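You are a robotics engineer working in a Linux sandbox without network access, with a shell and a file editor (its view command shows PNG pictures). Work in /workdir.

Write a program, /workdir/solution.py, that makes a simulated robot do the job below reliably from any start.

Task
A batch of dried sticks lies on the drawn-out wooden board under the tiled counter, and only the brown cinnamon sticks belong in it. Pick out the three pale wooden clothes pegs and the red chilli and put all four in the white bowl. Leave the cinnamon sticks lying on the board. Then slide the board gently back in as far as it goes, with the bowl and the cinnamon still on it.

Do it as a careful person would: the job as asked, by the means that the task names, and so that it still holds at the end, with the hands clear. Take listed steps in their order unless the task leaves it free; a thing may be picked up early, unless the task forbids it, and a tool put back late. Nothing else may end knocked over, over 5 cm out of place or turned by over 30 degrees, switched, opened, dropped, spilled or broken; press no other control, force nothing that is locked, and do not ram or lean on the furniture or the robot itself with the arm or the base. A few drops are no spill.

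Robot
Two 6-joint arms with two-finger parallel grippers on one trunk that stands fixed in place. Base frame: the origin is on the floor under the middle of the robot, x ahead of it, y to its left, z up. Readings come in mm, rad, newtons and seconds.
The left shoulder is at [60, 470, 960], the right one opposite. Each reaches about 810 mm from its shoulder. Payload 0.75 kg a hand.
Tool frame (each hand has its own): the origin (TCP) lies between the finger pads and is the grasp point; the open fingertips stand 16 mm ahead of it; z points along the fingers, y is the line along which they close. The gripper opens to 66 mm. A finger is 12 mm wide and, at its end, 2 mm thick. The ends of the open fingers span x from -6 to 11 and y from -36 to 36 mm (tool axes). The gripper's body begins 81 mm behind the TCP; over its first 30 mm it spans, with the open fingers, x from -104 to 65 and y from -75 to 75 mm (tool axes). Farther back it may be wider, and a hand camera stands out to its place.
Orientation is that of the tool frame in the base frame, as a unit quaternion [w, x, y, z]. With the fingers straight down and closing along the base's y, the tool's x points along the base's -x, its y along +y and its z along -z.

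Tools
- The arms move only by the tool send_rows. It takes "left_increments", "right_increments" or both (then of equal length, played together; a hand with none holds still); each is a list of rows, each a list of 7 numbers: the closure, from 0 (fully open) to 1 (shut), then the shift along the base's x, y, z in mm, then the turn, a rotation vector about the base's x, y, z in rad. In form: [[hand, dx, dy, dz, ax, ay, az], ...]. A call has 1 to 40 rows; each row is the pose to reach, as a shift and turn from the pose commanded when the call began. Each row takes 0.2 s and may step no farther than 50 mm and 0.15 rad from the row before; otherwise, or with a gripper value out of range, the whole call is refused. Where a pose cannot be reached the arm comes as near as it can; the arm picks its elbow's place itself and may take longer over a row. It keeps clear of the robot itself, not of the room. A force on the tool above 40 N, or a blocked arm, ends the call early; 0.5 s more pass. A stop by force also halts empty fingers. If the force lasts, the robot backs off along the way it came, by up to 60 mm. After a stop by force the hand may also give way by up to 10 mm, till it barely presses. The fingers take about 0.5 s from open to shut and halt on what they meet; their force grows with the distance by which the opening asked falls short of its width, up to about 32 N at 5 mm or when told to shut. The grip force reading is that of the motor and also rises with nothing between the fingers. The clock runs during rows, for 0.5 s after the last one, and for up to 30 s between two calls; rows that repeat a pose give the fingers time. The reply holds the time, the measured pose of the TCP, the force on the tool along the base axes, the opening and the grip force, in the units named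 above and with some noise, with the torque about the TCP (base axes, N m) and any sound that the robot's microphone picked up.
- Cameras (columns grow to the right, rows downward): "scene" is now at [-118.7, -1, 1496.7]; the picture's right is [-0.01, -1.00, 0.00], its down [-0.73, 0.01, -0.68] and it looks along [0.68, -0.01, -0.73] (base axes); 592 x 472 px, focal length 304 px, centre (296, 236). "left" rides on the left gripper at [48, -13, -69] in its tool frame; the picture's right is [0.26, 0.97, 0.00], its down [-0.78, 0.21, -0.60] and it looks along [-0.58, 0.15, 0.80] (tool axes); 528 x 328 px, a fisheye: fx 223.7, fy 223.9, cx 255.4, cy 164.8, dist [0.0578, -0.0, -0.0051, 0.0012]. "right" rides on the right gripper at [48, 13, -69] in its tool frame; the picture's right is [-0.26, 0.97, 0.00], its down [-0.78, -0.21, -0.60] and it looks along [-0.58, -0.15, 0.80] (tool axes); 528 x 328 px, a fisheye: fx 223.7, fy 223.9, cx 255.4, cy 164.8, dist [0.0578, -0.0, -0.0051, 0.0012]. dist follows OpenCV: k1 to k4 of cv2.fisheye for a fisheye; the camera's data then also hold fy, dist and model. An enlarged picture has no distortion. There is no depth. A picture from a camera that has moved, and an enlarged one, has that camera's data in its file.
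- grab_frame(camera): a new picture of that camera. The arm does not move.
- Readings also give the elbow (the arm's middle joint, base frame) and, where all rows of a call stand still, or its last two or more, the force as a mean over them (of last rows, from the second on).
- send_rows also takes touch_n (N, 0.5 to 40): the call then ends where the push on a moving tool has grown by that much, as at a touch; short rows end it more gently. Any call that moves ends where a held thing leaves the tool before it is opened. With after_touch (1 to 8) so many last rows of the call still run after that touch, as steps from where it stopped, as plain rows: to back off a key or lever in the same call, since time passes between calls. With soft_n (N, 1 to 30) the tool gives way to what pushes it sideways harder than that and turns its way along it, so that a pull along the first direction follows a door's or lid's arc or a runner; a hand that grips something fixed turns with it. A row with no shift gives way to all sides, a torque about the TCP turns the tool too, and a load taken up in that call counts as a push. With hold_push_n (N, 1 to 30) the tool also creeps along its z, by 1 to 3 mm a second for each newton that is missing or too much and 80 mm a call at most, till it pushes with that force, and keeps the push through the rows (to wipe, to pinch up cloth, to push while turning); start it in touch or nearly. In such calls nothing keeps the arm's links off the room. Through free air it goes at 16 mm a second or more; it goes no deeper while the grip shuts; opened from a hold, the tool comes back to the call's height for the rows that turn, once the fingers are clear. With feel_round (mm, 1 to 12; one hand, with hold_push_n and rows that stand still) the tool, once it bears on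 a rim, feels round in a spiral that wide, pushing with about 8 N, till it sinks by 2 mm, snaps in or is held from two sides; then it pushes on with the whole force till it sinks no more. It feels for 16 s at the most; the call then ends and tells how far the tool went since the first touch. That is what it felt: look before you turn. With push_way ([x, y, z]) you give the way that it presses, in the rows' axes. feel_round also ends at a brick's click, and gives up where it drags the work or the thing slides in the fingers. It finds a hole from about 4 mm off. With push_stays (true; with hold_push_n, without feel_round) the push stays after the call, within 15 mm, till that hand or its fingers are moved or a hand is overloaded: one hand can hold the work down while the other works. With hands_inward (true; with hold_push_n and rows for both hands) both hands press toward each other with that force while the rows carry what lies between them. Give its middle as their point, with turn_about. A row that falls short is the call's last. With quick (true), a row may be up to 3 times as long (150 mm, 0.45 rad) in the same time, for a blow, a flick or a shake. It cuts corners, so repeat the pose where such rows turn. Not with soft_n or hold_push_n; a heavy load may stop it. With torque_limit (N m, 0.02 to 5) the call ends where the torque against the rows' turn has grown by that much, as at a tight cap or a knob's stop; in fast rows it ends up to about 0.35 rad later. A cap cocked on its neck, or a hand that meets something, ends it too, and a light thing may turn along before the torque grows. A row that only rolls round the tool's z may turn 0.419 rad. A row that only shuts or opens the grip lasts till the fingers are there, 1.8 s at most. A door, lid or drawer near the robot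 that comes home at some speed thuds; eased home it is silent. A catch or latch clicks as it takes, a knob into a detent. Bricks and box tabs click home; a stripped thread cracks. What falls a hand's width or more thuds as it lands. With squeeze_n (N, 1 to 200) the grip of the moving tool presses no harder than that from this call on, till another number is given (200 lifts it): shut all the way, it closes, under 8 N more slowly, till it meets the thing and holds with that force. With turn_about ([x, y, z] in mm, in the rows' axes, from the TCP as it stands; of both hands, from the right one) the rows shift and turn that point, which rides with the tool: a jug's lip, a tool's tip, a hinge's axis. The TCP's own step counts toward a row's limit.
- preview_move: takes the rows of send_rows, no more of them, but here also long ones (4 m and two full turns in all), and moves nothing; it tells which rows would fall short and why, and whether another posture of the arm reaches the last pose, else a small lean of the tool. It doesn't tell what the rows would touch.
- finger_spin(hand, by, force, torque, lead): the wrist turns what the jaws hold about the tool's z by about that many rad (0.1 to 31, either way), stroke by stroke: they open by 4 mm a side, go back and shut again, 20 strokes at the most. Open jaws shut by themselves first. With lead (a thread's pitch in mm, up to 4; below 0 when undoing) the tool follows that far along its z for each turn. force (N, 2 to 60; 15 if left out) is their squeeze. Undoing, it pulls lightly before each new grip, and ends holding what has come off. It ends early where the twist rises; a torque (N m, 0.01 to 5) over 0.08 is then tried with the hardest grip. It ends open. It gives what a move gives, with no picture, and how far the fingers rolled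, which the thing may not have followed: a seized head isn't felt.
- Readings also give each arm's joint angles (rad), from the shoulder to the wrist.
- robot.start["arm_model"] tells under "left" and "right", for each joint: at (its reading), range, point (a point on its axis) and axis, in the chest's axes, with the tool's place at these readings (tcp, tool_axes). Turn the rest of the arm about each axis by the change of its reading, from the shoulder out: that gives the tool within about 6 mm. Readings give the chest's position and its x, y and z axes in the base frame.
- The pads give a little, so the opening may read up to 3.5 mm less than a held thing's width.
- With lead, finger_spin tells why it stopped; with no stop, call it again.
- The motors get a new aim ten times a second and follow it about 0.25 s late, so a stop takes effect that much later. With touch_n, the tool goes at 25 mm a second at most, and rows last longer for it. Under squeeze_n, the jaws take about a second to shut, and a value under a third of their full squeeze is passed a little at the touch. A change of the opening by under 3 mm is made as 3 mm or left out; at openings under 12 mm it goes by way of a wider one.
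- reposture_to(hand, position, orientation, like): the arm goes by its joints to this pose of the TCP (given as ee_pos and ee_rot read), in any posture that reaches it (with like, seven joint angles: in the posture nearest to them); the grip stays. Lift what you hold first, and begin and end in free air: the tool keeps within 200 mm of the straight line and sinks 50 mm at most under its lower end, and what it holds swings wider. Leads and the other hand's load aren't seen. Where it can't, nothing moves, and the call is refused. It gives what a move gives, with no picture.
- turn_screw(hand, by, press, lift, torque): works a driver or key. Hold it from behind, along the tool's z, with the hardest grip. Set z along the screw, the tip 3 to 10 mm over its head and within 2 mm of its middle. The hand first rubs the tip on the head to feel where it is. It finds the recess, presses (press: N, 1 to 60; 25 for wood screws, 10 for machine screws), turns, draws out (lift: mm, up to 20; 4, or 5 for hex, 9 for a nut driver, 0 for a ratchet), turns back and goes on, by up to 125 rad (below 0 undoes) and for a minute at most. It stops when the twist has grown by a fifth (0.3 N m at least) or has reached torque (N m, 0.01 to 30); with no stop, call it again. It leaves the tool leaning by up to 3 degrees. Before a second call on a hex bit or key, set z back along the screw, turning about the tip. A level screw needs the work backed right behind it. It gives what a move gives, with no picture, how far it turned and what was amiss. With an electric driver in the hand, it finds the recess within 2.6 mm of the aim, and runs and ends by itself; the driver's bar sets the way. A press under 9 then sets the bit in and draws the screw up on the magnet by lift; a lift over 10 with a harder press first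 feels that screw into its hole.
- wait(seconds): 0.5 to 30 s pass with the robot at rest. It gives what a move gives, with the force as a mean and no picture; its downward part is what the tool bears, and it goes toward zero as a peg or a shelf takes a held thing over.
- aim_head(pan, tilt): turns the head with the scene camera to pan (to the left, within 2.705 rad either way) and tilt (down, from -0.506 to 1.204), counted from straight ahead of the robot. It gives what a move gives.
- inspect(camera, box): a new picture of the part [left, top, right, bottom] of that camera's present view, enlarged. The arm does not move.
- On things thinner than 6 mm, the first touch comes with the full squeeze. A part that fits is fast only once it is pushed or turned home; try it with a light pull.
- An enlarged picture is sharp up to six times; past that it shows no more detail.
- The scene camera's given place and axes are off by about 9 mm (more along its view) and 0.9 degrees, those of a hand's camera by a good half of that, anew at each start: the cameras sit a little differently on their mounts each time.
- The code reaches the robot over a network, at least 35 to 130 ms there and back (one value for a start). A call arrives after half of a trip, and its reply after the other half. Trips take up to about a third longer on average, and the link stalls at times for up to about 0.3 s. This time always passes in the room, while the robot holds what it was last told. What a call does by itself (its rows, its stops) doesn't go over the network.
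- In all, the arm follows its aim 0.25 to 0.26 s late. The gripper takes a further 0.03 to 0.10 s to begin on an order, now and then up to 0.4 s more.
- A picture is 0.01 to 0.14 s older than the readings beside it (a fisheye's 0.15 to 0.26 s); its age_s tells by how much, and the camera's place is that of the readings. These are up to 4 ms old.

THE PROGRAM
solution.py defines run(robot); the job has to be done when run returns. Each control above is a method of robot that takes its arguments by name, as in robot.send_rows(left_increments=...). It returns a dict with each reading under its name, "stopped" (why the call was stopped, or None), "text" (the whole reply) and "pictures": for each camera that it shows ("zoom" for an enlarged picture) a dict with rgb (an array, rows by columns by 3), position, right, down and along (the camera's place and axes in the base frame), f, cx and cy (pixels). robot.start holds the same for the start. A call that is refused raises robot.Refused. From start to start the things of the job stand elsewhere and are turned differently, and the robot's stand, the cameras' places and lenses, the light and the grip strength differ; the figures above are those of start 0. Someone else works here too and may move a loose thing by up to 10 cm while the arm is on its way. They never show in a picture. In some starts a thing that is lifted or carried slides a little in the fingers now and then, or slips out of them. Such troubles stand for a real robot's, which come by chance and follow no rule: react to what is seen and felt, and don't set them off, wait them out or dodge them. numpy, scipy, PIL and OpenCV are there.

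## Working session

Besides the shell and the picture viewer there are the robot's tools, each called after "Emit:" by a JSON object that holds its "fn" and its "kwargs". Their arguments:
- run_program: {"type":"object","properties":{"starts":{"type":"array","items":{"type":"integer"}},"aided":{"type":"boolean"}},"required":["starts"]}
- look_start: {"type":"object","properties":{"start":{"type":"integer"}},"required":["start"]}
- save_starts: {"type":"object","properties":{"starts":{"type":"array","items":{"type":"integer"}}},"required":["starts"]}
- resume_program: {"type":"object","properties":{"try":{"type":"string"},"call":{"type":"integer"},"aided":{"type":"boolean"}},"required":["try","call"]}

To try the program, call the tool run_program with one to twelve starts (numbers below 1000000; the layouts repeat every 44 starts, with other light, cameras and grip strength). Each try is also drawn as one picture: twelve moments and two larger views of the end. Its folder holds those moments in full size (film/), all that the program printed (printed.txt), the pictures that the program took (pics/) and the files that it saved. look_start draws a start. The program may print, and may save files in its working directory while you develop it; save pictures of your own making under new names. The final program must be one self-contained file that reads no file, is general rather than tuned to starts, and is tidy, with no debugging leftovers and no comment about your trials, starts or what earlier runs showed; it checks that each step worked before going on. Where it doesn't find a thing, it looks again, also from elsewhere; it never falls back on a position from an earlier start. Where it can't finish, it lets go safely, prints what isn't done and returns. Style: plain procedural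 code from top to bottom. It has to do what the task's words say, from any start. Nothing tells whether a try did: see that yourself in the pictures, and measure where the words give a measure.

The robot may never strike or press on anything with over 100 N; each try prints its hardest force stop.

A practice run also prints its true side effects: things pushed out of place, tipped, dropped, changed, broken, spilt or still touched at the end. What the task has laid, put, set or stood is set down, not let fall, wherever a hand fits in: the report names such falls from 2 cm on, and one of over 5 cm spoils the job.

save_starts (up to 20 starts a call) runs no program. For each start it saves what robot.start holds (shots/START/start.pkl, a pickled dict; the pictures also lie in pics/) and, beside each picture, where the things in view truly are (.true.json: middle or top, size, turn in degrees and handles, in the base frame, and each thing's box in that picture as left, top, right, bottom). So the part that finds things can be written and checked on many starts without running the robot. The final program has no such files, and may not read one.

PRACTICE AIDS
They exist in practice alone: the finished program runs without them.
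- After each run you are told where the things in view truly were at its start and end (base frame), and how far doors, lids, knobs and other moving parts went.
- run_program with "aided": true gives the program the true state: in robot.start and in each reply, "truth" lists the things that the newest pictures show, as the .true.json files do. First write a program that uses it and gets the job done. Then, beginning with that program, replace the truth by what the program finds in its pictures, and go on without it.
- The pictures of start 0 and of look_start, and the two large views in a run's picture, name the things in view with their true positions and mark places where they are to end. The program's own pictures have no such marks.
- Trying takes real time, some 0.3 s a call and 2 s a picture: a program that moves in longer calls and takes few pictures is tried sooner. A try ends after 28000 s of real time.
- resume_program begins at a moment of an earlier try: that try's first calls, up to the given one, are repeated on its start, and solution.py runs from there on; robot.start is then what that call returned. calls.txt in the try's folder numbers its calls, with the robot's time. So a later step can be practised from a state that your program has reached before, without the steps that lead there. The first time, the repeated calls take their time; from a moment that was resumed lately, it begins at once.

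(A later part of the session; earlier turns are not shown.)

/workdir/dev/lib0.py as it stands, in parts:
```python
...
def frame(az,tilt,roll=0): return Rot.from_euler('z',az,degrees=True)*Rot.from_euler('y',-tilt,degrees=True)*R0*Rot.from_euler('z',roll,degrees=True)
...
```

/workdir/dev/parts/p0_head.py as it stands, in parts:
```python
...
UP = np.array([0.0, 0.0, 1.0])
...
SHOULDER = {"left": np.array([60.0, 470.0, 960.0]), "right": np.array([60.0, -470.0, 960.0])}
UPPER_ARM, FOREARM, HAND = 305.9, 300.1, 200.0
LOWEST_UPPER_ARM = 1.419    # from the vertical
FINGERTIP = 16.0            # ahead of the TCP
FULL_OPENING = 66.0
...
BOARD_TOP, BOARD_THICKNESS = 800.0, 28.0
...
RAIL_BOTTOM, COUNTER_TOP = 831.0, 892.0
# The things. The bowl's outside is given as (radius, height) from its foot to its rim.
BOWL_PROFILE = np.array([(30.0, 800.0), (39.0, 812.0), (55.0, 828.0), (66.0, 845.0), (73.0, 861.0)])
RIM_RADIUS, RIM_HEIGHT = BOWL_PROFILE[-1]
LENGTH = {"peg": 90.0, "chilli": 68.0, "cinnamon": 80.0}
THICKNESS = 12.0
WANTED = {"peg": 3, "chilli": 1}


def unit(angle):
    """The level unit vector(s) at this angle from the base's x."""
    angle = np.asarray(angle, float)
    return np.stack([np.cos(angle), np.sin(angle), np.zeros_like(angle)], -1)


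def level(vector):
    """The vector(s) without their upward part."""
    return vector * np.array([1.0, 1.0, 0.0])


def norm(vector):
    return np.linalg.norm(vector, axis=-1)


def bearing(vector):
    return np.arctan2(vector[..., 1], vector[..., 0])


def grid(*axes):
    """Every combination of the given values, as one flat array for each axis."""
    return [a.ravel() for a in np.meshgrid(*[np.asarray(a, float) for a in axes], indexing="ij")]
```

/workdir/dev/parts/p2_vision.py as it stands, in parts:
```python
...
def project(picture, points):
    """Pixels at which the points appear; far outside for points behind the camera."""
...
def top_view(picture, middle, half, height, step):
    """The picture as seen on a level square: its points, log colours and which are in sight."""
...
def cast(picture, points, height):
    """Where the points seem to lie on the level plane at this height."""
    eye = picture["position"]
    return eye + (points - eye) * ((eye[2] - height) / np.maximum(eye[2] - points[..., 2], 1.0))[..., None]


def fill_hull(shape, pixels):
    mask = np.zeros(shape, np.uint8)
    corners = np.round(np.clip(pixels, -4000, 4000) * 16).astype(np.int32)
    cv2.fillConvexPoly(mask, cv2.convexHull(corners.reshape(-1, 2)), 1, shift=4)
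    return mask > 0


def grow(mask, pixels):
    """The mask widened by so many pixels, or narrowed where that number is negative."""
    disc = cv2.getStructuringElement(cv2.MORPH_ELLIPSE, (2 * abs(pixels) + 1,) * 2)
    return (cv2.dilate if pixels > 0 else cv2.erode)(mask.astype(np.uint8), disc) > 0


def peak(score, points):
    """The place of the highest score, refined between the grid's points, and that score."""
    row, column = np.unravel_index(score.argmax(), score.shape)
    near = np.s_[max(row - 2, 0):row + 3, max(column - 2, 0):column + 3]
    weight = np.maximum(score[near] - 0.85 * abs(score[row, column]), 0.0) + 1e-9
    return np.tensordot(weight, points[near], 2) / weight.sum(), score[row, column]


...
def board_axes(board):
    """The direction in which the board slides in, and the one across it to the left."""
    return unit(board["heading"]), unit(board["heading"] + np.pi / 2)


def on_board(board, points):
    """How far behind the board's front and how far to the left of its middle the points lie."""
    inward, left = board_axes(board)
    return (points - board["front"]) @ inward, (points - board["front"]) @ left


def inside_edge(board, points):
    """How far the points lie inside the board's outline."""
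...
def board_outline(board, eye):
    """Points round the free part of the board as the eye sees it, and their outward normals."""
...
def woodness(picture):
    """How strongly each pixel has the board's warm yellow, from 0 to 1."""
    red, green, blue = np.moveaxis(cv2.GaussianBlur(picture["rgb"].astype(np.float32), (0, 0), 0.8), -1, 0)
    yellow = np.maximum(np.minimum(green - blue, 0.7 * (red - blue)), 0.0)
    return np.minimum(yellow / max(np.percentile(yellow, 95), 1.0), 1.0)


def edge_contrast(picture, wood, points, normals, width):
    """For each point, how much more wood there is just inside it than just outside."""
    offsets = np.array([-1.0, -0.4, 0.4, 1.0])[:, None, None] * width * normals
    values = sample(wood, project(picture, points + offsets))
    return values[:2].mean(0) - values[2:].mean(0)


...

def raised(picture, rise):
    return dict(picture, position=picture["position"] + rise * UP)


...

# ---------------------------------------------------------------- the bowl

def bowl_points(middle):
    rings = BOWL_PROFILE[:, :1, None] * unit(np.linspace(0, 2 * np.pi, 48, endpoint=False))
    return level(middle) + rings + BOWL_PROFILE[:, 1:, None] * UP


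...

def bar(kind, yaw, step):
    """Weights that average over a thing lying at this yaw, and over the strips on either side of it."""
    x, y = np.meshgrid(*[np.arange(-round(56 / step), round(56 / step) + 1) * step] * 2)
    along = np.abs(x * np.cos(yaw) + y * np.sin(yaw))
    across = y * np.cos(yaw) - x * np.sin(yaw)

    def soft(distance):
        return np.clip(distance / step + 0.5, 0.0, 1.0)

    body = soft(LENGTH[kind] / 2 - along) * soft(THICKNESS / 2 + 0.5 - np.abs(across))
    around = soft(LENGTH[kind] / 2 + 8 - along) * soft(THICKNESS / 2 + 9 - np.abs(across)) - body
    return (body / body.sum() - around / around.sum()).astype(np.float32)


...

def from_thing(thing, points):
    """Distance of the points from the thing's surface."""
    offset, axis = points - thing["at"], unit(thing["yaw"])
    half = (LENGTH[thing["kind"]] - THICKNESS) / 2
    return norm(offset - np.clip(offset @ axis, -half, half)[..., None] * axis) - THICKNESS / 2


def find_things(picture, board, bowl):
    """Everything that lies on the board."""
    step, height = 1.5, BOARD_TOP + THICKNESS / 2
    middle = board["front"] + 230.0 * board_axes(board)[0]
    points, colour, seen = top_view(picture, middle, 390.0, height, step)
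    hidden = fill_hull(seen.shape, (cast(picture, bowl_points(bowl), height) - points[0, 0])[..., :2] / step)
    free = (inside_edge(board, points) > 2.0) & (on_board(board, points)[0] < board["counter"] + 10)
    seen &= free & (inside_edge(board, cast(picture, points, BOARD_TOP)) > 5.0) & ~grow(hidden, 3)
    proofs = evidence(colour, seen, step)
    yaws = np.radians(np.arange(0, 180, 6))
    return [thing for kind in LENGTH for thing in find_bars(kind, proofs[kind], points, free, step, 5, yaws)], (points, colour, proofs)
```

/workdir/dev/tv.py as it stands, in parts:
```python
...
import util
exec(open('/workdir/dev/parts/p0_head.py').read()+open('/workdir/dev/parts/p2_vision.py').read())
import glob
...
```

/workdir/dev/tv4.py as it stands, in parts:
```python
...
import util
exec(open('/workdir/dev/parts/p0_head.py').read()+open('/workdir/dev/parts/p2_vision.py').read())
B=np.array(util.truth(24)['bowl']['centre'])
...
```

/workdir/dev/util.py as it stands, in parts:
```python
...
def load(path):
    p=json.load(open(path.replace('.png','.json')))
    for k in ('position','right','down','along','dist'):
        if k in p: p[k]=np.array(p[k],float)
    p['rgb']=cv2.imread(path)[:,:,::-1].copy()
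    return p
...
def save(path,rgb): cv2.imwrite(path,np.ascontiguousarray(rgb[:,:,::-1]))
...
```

View /workdir/dev/m0.png

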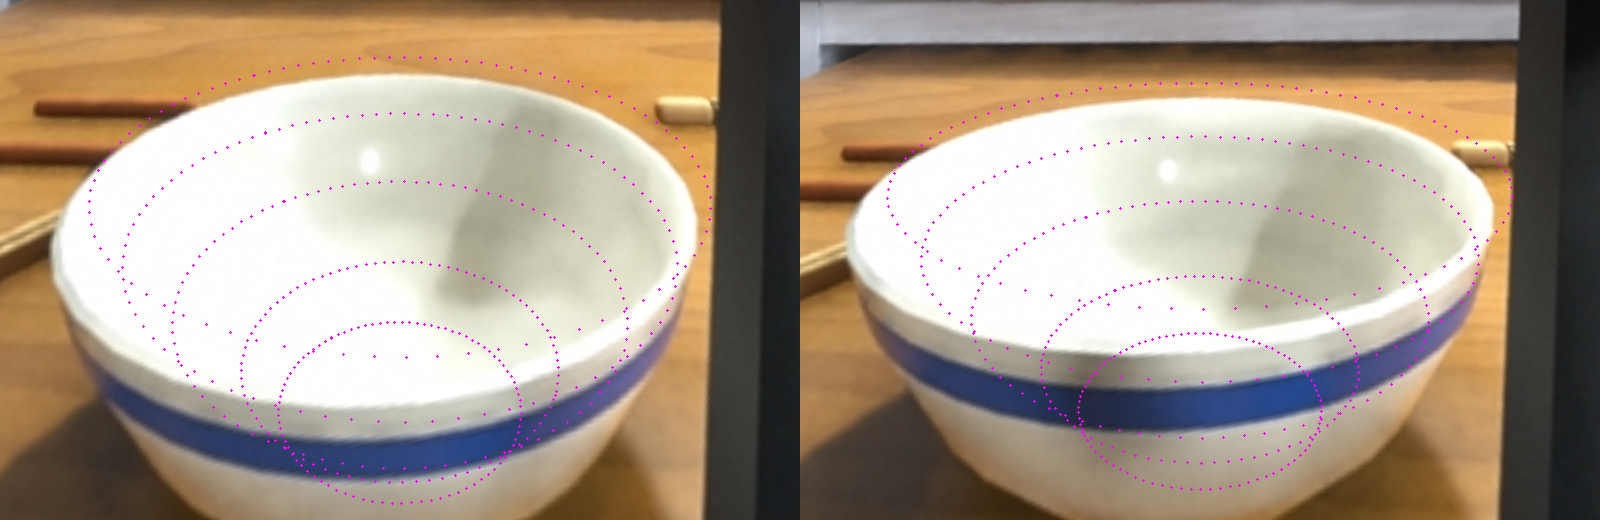

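```bash
cd /workdir/dev && python3 - <<'E'
s=open('parts/p0_head.py').read()
s=s.replace("[(30.0, 800.0), (39.0, 812.0), (55.0, 828.0), (66.0, 845.0), (73.0, 861.0)]","[(34.0, 800.0), (54.0, 816.0), (66.0, 838.0), (74.0, 861.0)]")
open('parts/p0_head.py','w').write(s)
s=open('parts/p2_vision.py').read()
a=s.index('def raised'); b=s.index('# ---------------------------------------------------------------- the bowl')
s=s[:a]+'''def advanced(picture, distance):
    """The picture with its camera moved along its view."""
    return dict(picture, position=picture["position"] + distance * picture["along"])


def fit_board(picture, rough):
    """Fit the board's outline, the rail over it, and how much nearer the camera is than it says."""
    wood = woodness(picture)
    colour = np.log(cv2.GaussianBlur(picture["rgb"].astype(np.float32), (0, 0), 0.8) + 4.0)
    warmth = np.minimum(colour[..., 0] - colour[..., 2], 1.0)

    def pose(x):
        return {"front": np.array([x[0], x[1], BOARD_TOP]), "heading": x[2] / 300.0, "counter": x[3], "advance": 3 * x[4]}

    def contrast(x, width):
        board = pose(x)
        view = advanced(picture, board["advance"])
        inward, left = board_axes(board)
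        rail = level(board["front"]) + board["counter"] * inward + RAIL_BOTTOM * UP + np.outer(np.arange(-270, 271, 20), left)
        return (edge_contrast(view, wood, *board_outline(board, view["position"]), width).mean()
                + 0.5 * edge_contrast(view, warmth, rail, np.tile(inward, (len(rail), 1)), width).mean())

    fits = []
    for advance in (-10.0, 0.0, 10.0):
        x = max(([*rough["front"][:2], 300.0 * rough["heading"], depth, advance] for depth in range(380, 560, 5)),
                key=lambda x: contrast(x, 30.0))
        for width in (30.0, 15.0, 8.0, 4.0):
            simplex = np.vstack([x, x + 0.5 * width * np.eye(5)])
            x = minimize(lambda x: -contrast(x, width), x, method="Nelder-Mead",
                         options={"initial_simplex": simplex, "xatol": 0.2, "fatol": 1e-4}).x
        fits.append(dict(pose(x), fit=contrast(x, 6.0)))
    return max(fits, key=lambda board: board["fit"])


'''+s[b:]
open('parts/p2_vision.py','w').write(s)
t=open('tv.py').read().replace("raised","advanced").replace("'rise'","'advance'")
open('tv.py','w').write(t)
E
python3 tv.py
```

```text
3 rough [-30.  21.] 40 fit [ 1. 15.] 45.1 471 -2 0.75 0.98 bowl [ 1.7 -1.9] 0.89 [0.07 0.46 0.05 1.17]
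     {'peg': [0.66, 0.58, 0.57, 0.3, 0.29], 'chilli': [0.37, 0.16, 0.15, 0.14, 0.11], 'cinnamon': [0.66, 0.62, 0.24, 0.23, 0.22]}
7 rough [ -2. -20.] 48 fit [43. -6.] 45.9 464 45 0.71 0.88 bowl [-0.6  2.2] 0.91 [0.07 0.52 0.04 1.14]
     {'peg': [0.66, 0.66, 0.65, 0.3, 0.29], 'chilli': [0.7, 0.23, 0.17, 0.16, 0.13], 'cinnamon': [0.69, 0.55, 0.25, 0.22, 0.2]}
9 rough [-33.  14.] 40 fit [  4. -11.] 44.6 464 7 0.82 1.02 bowl [-0.2 -0.3] 0.93 [0.07 0.47 0.04 1.14]
     {'peg': [0.62, 0.61, 0.53, 0.26, 0.24], 'chilli': [0.45, 0.21, 0.2, 0.18, 0.15], 'cinnamon': [0.71, 0.6, 0.23, 0.23, 0.22]}
14 rough [11. -8.] 48 fit [-16.  -4.] 45.1 463 -33 0.73 1.03 bowl [ 1.4 -0.5] 0.86 [0.07 0.46 0.04 1.13]
     {'peg': [0.71, 0.69, 0.59, 0.28, 0.26], 'chilli': [0.63, 0.22, 0.15, 0.15, 0.14], 'cinnamon': [0.66, 0.63, 0.23, 0.23, 0.21]}
20 rough [ -1. -10.] 48 fit [10. -8.] 45.8 461 6 0.75 0.99 bowl [-0.4  3.3] 0.92 [0.07 0.41 0.04 1.13]
     {'peg': [0.71, 0.66, 0.53, 0.29, 0.28], 'chilli': [0.66, 0.25, 0.16, 0.15, 0.14], 'cinnamon': [0.58, 0.56, 0.22, 0.21, 0.15]}
22 rough [-31.  13.] 40 fit [10. -9.] 44.5 462 10 0.77 1.0 bowl [-0.6  0.7] 0.92 [0.07 0.42 0.04 1.13]
     {'peg': [0.74, 0.7, 0.67, 0.27, 0.25], 'chilli': [0.57, 0.16, 0.15, 0.14, 0.13], 'cinnamon': [0.63, 0.52, 0.23, 0.19, 0.18]}
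23 rough [-32.  23.] 40 fit [16. -2.] 45.9 460 -7 0.77 0.96 bowl [0.4 3.6] 0.9 [0.07 0.48 0.04 1.12]
     {'peg': [0.73, 0.69, 0.67, 0.29, 0.29], 'chilli': [0.7, 0.22, 0.17, 0.16, 0.15], 'cinnamon': [0.59, 0.56, 0.23, 0.22, 0.14]}
29 rough [-33.  18.] 40 fit [-16. -13.] 45.1 461 2 0.76 0.97 bowl [ 0.8 -1.6] 0.9 [0.07 0.42 0.04 1.12]
     {'peg': [0.69, 0.69, 0.66, 0.31, 0.29], 'chilli': [0.48, 0.21, 0.2, 0.17, 0.17], 'cinnamon': [0.69, 0.68, 0.25, 0.22, 0.22]}
33 rough [-19.  18.] 40 fit [-18. -10.] 43.4 468 -34 0.76 0.99 bowl [ 1.4 -3.6] 0.89 [0.07 0.46 0.04 1.14]
     {'peg': [0.67, 0.58, 0.58, 0.29, 0.28], 'chilli': [0.73, 0.19, 0.19, 0.17, 0.13], 'cinnamon': [0.74, 0.69, 0.25, 0.23, 0.23]}
38 rough [-27.  12.] 40 fit [-10.   1.] 43.5 470 -3 0.74 0.94 bowl [ 1.1 -3.2] 0.91 [0.07 0.47 0.04 1.14]
     {'peg': [0.66, 0.64, 0.46, 0.28, 0.23], 'chilli': [0.73, 0.22, 0.18, 0.16, 0.13], 'cinnamon': [0.71, 0.68, 0.25, 0.24, 0.23]}
41 rough [-34.  16.] 40 fit [-23.  -1.] 45.0 463 -3 0.74 0.95 bowl [ 2.  -3.4] 0.89 [0.07 0.44 0.04 1.1 ]
     {'peg': [0.68, 0.66, 0.57, 0.23, 0.23], 'chilli': [0.54, 0.18, 0.16, 0.15, 0.15], 'cinnamon': [0.71, 0.67, 0.23, 0.23, 0.22]}
43 rough [-28.  18.] 40 fit [-13.  -2.] 44.9 464 -11 0.76 0.95 bowl [ 0.5 -2. ] 0.88 [0.07 0.43 0.04 1.09]
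     {'peg': [0.72, 0.62, 0.62, 0.31, 0.26], 'chilli': [0.48, 0.19, 0.19, 0.19, 0.18], 'cinnamon': [0.5, 0.5, 0.18, 0.16, 0.16]}
```

View /workdir/dev/m0.png

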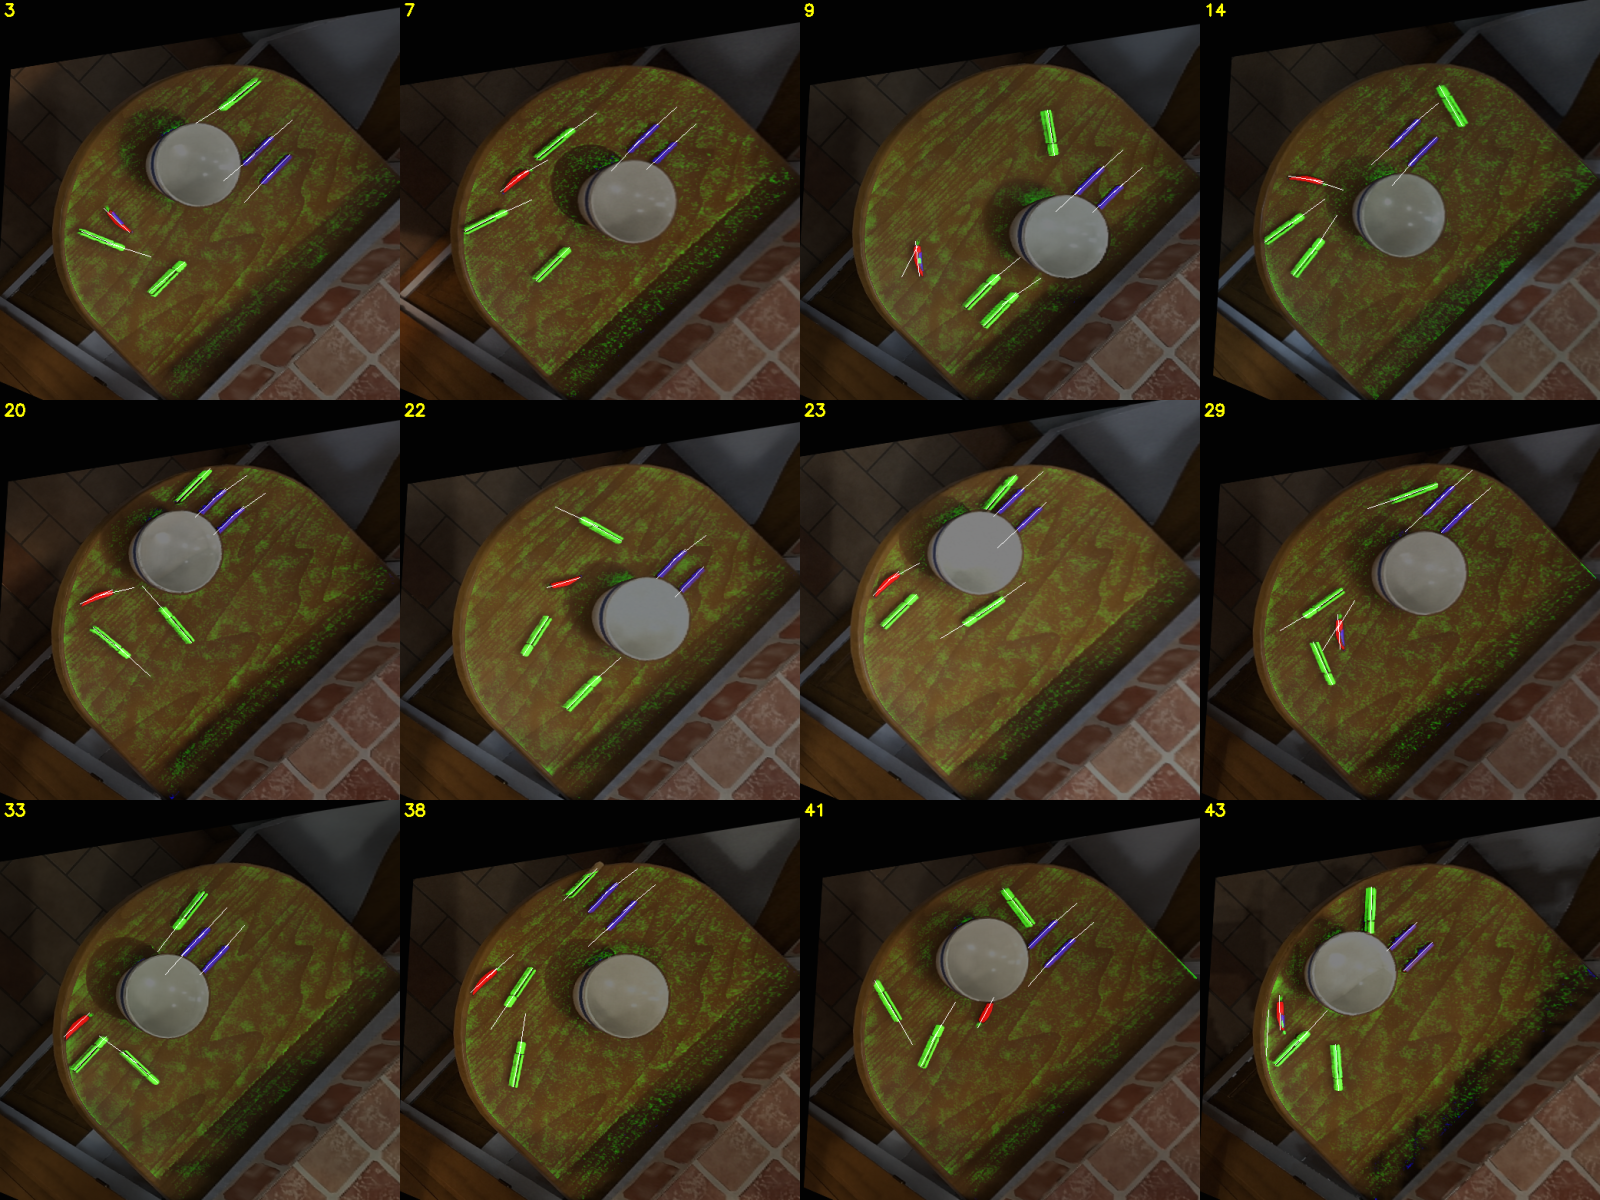

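```bash
cd /workdir/dev && cat > parts/p1_arm.py <<'E'
# ---------------------------------------------------------------- the arms

def attitude(heading, pitch, roll=0.0):
    """Fingers down, then pitched toward the heading and rolled to the left of it."""
    angles = np.stack(np.broadcast_arrays(heading, roll, np.pi - pitch), -1)
    return Rotation.from_euler("ZXY", angles).as_matrix()


def solve_joints(hand, position, rotation):
    """Joint angles for the pose(s), and the slack (about in mm) before the nearest limit of the arm."""
    wrist = position - HAND * rotation[..., 2] - SHOULDER[hand]
    span, waist = norm(wrist), bearing(wrist)
    slope = np.arctan2(norm(level(wrist)), wrist[..., 2])
    upper = slope - np.arccos(np.minimum((UPPER_ARM ** 2 + span ** 2 - FOREARM ** 2) / (2 * UPPER_ARM * span), 1.0))
    fore = slope + np.arccos(np.minimum((FOREARM ** 2 + span ** 2 - UPPER_ARM ** 2) / (2 * FOREARM * span), 1.0))
    turn = np.swapaxes(Rotation.from_euler("ZY", np.stack([waist, fore], -1)).as_matrix(), -1, -2) @ rotation
    twist = np.arctan2(turn[..., 1, 2], turn[..., 0, 2])
    bend = np.arccos(np.clip(turn[..., 2, 2], -1.0, 1.0))
    spin = np.arctan2(turn[..., 2, 1], -turn[..., 2, 0])
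    slack = np.min([UPPER_ARM + FOREARM - 4.0 - span, 250.0 * (LOWEST_UPPER_ARM - upper), 100.0 * (bend - 0.2),
                    100.0 * (2.2 - bend), 60.0 * (2.0 - np.abs(twist)), 60.0 * (3.0 - np.abs(spin))], 0)
    return np.stack([waist, upper, fore, twist, bend, spin], -1), slack


def forward(hand, joints):
    """The TCP's positions and rotations for an array of joint angles."""
    upper = Rotation.from_euler("ZY", joints[:, [0, 1]])
    fore = Rotation.from_euler("ZY", joints[:, [0, 2]])
    tool = fore * Rotation.from_euler("ZYZ", joints[:, 3:])
    return SHOULDER[hand] + UPPER_ARM * upper.apply(UP) + FOREARM * fore.apply(UP) + HAND * tool.apply(UP), tool.as_matrix()


def gripper_points(opening):
    """Points on the two fingers, and on the body with its cameras, in the tool frame."""
    behind, x, y, side = grid(np.arange(0, 92, 7), (-1, 0, 1), (0, 1), (-1, 1))
    fingers = np.stack([x * np.minimum(6 + 0.42 * behind, 30),
                        side * (opening / 2 + y * np.minimum(2 + 0.45 * behind, 25)), FINGERTIP - behind], -1)
    rail = grid((-30, 30), np.linspace(-75, 75, 7), (-81, -111))
    cameras = grid((-104, -70, 45, 65), (-25, 0, 25), (-75, -111))
    return fingers, np.vstack([np.stack(rail, -1), np.stack(cameras, -1)])


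def carried(points, position, rotation):
    """Tool frame points as they lie at the pose(s)."""
    return position[..., None, :] + points @ np.swapaxes(rotation, -1, -2)


def pose(hand):
    w, x, y, z = latest[f"{hand}_ee_rot"]
    return np.array(latest[f"{hand}_ee_pos"], float), Rotation.from_quat([x, y, z, w]).as_matrix()


def turn_between(start, end):
    """The rotation vector(s) that take one attitude to the other."""
    return Rotation.from_matrix(end @ np.swapaxes(start, -1, -2)).as_rotvec()


def send(robot, hand, steps, **options):
    """Play shifts and turns with the hand's present closure. Tells whether they ran to their end."""
    rows = [[closure[hand], *map(float, step)] for step in steps]
    latest.update(robot.send_rows(**{f"{hand}_increments": rows}, **options))
    return latest["stopped"] is None


def follow(robot, hand, positions, rotations):
    """Go through these poses, a row each, and come to rest."""
    position, rotation = pose(hand)
    positions, rotations = np.vstack([positions, positions[-1:]]), np.vstack([rotations, rotations[-1:]])
    for first in range(0, len(positions), 22):
        part = slice(first, first + 22)
        if not send(robot, hand, np.hstack([positions[part] - position, turn_between(rotation, rotations[part])])):
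            return False
        position, rotation = positions[part][-1], rotations[part][-1]
    return True


def glide(robot, hand, position, rotation, step=15.0):
    """Move in a straight line, by at most `step` a row."""
    start, facing = pose(hand)
    turn = turn_between(facing, rotation)
    count = int(np.ceil(max(norm(position - start) / step, norm(turn) / 0.08, 1.0)))
    shares = np.arange(1, count + 1)[:, None] / count
    return follow(robot, hand, start + shares * (position - start), Rotation.from_rotvec(shares * turn).as_matrix() @ facing)


def swing(robot, hand, position, rotation, step=30.0):
    """Move joint by joint, which keeps within the arm's limits, and never dip on the way."""
    start, facing = pose(hand)
    shares = np.linspace(0.0, 1.0, 400)[:, None]
    joints = (1 - shares) * solve_joints(hand, start, facing)[0] + shares * solve_joints(hand, position, rotation)[0]
    positions, rotations = forward(hand, joints)
    positions[:, 2] = np.maximum(positions[:, 2], np.linspace(start[2], position[2], 400))
    effort = np.cumsum(np.maximum(norm(np.diff(positions, axis=0)) / step, norm(turn_between(rotations[:-1], rotations[1:])) / 0.1))
    rows = 1 + np.searchsorted(effort, np.linspace(0.0, effort[-1], int(effort[-1]) + 2)[1:])
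    return follow(robot, hand, positions[rows], rotations[rows])


def settle(robot, hand, position, rotation, tolerance=3.0):
    """Correct what the soft joints leave short of the pose. Tells whether the hand got near it."""
    for _ in range(6):
        now, facing = pose(hand)
        if norm(position - now) < tolerance and norm(turn_between(facing, rotation)) < 0.05:
            break
        if not glide(robot, hand, position, rotation):
            return False
    return norm(position - pose(hand)[0]) < tolerance + 10.0


def open_to(robot, hand, opening):
    closure[hand] = float(np.clip(1.0 - opening / FULL_OPENING, 0.0, 1.0))
    send(robot, hand, np.zeros((3, 6)))


def shut(robot, hand, force):
    """Close the fingers with this force. Gives the opening at which they stop."""
    closure[hand] = 1.0
    send(robot, hand, np.zeros((7, 6)), squeeze_n=force)
    return latest[f"{hand}_opening"]


def lower(robot, hand, position, rotation):
    """Sink in short steps to the position, or till the hand bears lightly on something."""
    pressed = 0.0
    for _ in range(30):
        height = pose(hand)[0][2]
        if height < position[2] + 1.0 or pressed > 9.0:
            break
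        drop = min(max(0.5 * (height - position[2]), 4.0), 12.0)
        if not glide(robot, hand, level(position) + (height - drop) * UP, rotation, step=6.0):
            break
        sunk = height - pose(hand)[0][2]
        pressed = pressed + drop - sunk if sunk < 0.3 * drop else 0.0
    if pressed > 9.0:
        send(robot, hand, [[0.0, 0.0, pressed, 0.0, 0.0, 0.0]])
    return pose(hand)[0][2] - position[2]


def rise(robot, hand, height):
    """Bring the fingertips up to this height, and a little back toward the shoulder."""
    position, rotation = pose(hand)
    climb = height - (position + FINGERTIP * rotation[:, 2])[2]
    back = level(SHOULDER[hand] - position)
    return climb < 0 or glide(robot, hand, position + climb * (UP + 0.2 * back / norm(back)), rotation)


def park(robot, hand):
    """Take the hand up and out of the head camera's view of the board."""
    place = SHOULDER[hand] + np.array([190.0, -30.0 * np.sign(SHOULDER[hand][1]), 150.0])
    for _ in range(3):
        if norm(pose(hand)[0] - place) < 40.0:
            return
        rise(robot, hand, CLEAR_HEIGHT)
        swing(robot, hand, place, attitude(0.0, 0.0), step=40.0)


E
python3 - <<'E'
s=open('/workdir/dev/parts/p0_head.py').read()
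s=s.replace('''WANTED = {"peg": 3, "chilli": 1}
''','''WANTED = {"peg": 3, "chilli": 1}
SQUEEZE = {"peg": 20.0, "chilli": 6.0}      # N
CLEAR_HEIGHT = RIM_HEIGHT + 45.0            # fingertips pass over everything on the board

latest = {}     # the robot's newest readings
closure = {}    # what each gripper was last told
''')
open('/workdir/dev/parts/p0_head.py','w').write(s)
s=open('/workdir/dev/parts/p2_vision.py').read()
a=s.index('def bar(')
s=s[:a]+'''def from_thing(thing, points):
    """Distance of the points from the thing's surface."""
    offset, axis = points - thing["at"], unit(thing["yaw"])
    half = (LENGTH[thing["kind"]] - THICKNESS) / 2
    return norm(offset - np.clip(offset @ axis, -half, half)[..., None] * axis) - THICKNESS / 2


def bar(kind, yaw, offsets, step):
    """Weights that take the mean over a thing lying at this yaw, less the mean round about it."""
    along, across = np.abs(offsets @ unit(yaw)), np.abs(offsets @ unit(yaw + np.pi / 2))

    def box(margin):
        return (np.clip((LENGTH[kind] / 2 + margin - along) / step + 0.5, 0.0, 1.0)
                * np.clip((THICKNESS / 2 + margin - across) / step + 0.5, 0.0, 1.0))

    body, around = box(0.0), box(9.0) - box(1.0)
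    return (body / body.sum() - around / around.sum()).astype(np.float32)


def evidence(colour, seen, step):
    """For each kind of thing, how clearly each point's colour differs from the board's in that way."""
    def against_board(value):
        value = np.where(seen, value - np.median(value[seen]), 0.0)
        coarse = np.clip(value * 200 + 128, 0, 255).astype(np.uint8)
        return (value - (cv2.medianBlur(coarse, 2 * int(24 / step) + 1) - 128.0) / 200) * seen

    pale = against_board(colour[..., 1] - colour[..., 0])
    ruddy = -against_board(colour[..., 1] - 0.7 * colour[..., 0] - 0.3 * colour[..., 2])
    red = cv2.morphologyEx(np.clip((ruddy - 0.25) / 0.15, 0.0, 1.0), cv2.MORPH_CLOSE, np.ones((int(8 / step),) * 2))
    return {"peg": np.clip(pale / 0.1, 0.0, 1.0) * (ruddy < 0.08),
            "chilli": red,
            "cinnamon": np.clip((ruddy - 0.05) / 0.1, 0.0, 1.0) * ~grow(red > 0.9, int(3 / step))}


def find_bars(kind, proof, points, allowed, step, most):
    """The best places for things of one kind, each with its fit from 0 to 1."""
    yaws = np.radians(np.arange(0, 180, 6))
    x, y = np.meshgrid(*[np.arange(-round(57 / step), round(57 / step) + 1) * step] * 2)
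    offsets = np.stack([x, y, np.zeros_like(x)], -1)
    proof = proof.astype(np.float32)
    scores = np.array([cv2.filter2D(proof, -1, bar(kind, yaw, offsets, step), borderType=cv2.BORDER_CONSTANT) for yaw in yaws])
    score, found = np.where(allowed, scores.max(0), -1.0), []
    for _ in range(most):
        at, fit = peak(score, points)
        weight = np.maximum(scores.reshape(len(yaws), -1)[:, score.argmax()] - 0.8 * abs(fit), 0.0) + 1e-9
        thing = {"kind": kind, "at": at, "yaw": np.angle(weight @ np.exp(2j * yaws)) / 2}
        found.append(dict(thing, fit=float((bar(kind, thing["yaw"], points - at, step) * proof).sum())))
        distance = from_thing(thing, points)
        proof[distance < 3.0] = 0.0
        score[distance < 8.0] = -1.0
    return sorted(found, key=lambda thing: -thing["fit"])


def board_view(picture, world, middle, half, step, margin):
    """A top view at the things' height. Only the bare board counts as seen, not the bowl or what is beyond the edge."""
    points, colour, seen = top_view(picture, middle, half, BOARD_TOP + THICKNESS / 2, step)
    below = cast(picture, points, BOARD_TOP)
    bowl = fill_hull(seen.shape, (cast(picture, bowl_points(world["bowl"]), points[0, 0, 2]) - points[0, 0])[..., :2] / step)
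    seen &= (inside_edge(world, below) > margin) & (on_board(world, below)[0] < world["counter"] + 15.0)
    return points, colour, seen & ~grow(bowl, int(margin / step))


def find_things(picture, world):
    """Everything that can be seen lying on the board."""
    step = 1.5
    points, colour, seen = board_view(picture, world, world["front"] + 230.0 * board_axes(world)[0], 390.0, step, 5.0)
    if seen.sum() < 2000:
        return []
    proofs, allowed = evidence(colour, seen, step), inside_edge(world, points) > 0
    found = {kind: find_bars(kind, proofs[kind], points, allowed, step, 8) for kind in LENGTH}
    return [thing for kind in LENGTH for thing in found[kind] if thing["fit"] > 0.1]


def find_again(picture, world, thing, radius):
    """The best place for this thing within the radius of where it was taken to be."""
    step = 1.0
    points, colour, seen = board_view(picture, world, thing["at"], radius + 80.0, step, 2.0)
    if seen.sum() < 2000:
        return dict(thing, fit=0.0)
    proof = evidence(colour, seen, step)[thing["kind"]]
    return find_bars(thing["kind"], proof, points, norm(points - thing["at"]) < radius, step, 1)[0]


'''
open('/workdir/dev/parts/p2_vision.py','w').write(s)
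E
cat > tv5.py <<'E'
import sys,time,pickle; sys.path.insert(0,'/workdir/dev')
import util
exec(''.join(open(f'/workdir/dev/parts/{n}.py').read() for n in('p0_head','p1_arm','p2_vision')))
ims=[]
for s,h in ((0,'left'),(3,'right'),(7,'left'),(9,'right'),(14,'left'),(20,'right'),(22,'left'),(23,'right'),(5,'right')):
    st=pickle.load(open(f'/workdir/shots/{s}/start.pkl','rb')); latest.update(st)
    p=st['pictures'][h]; P,R=pose(h); q,sl=solve_joints(h,P,R)
    if s<4: print(q.round(3),st[h+'_joint angles'],sl,forward(h,q[None])[0]-P)
    im=p['rgb'].copy()
    for x in project(p,carried(gripper_points(66)[0],P,R)): cv2.circle(im,tuple(x.round().astype(int).tolist()),1,(0,255,0),-1)
    ims.append(im)
util.save('/workdir/dev/m0.png',np.vstack([np.hstack(ims[i:i+3]) for i in(0,3,6)]))
E
python3 tv5.py
```

```text
[-6.830e-01  2.340e-01  1.425e+00  1.000e-03  1.728e+00 -6.810e-01] [0.682, 0.038, 0.0, 1.389, 0.0, 1.726, 0.681] 47.212699445309816 [[ 5.68434189e-14 -2.84217094e-14 -2.27373675e-13]]
[1.057e+00 5.130e-01 1.403e+00 1.000e-03 1.753e+00 1.056e+00] [1.058, 0.318, 0.0, 1.086, 0.002, 1.754, 1.056] 44.70695171895218 [[-5.68434189e-14  5.68434189e-14  0.00000000e+00]]
```

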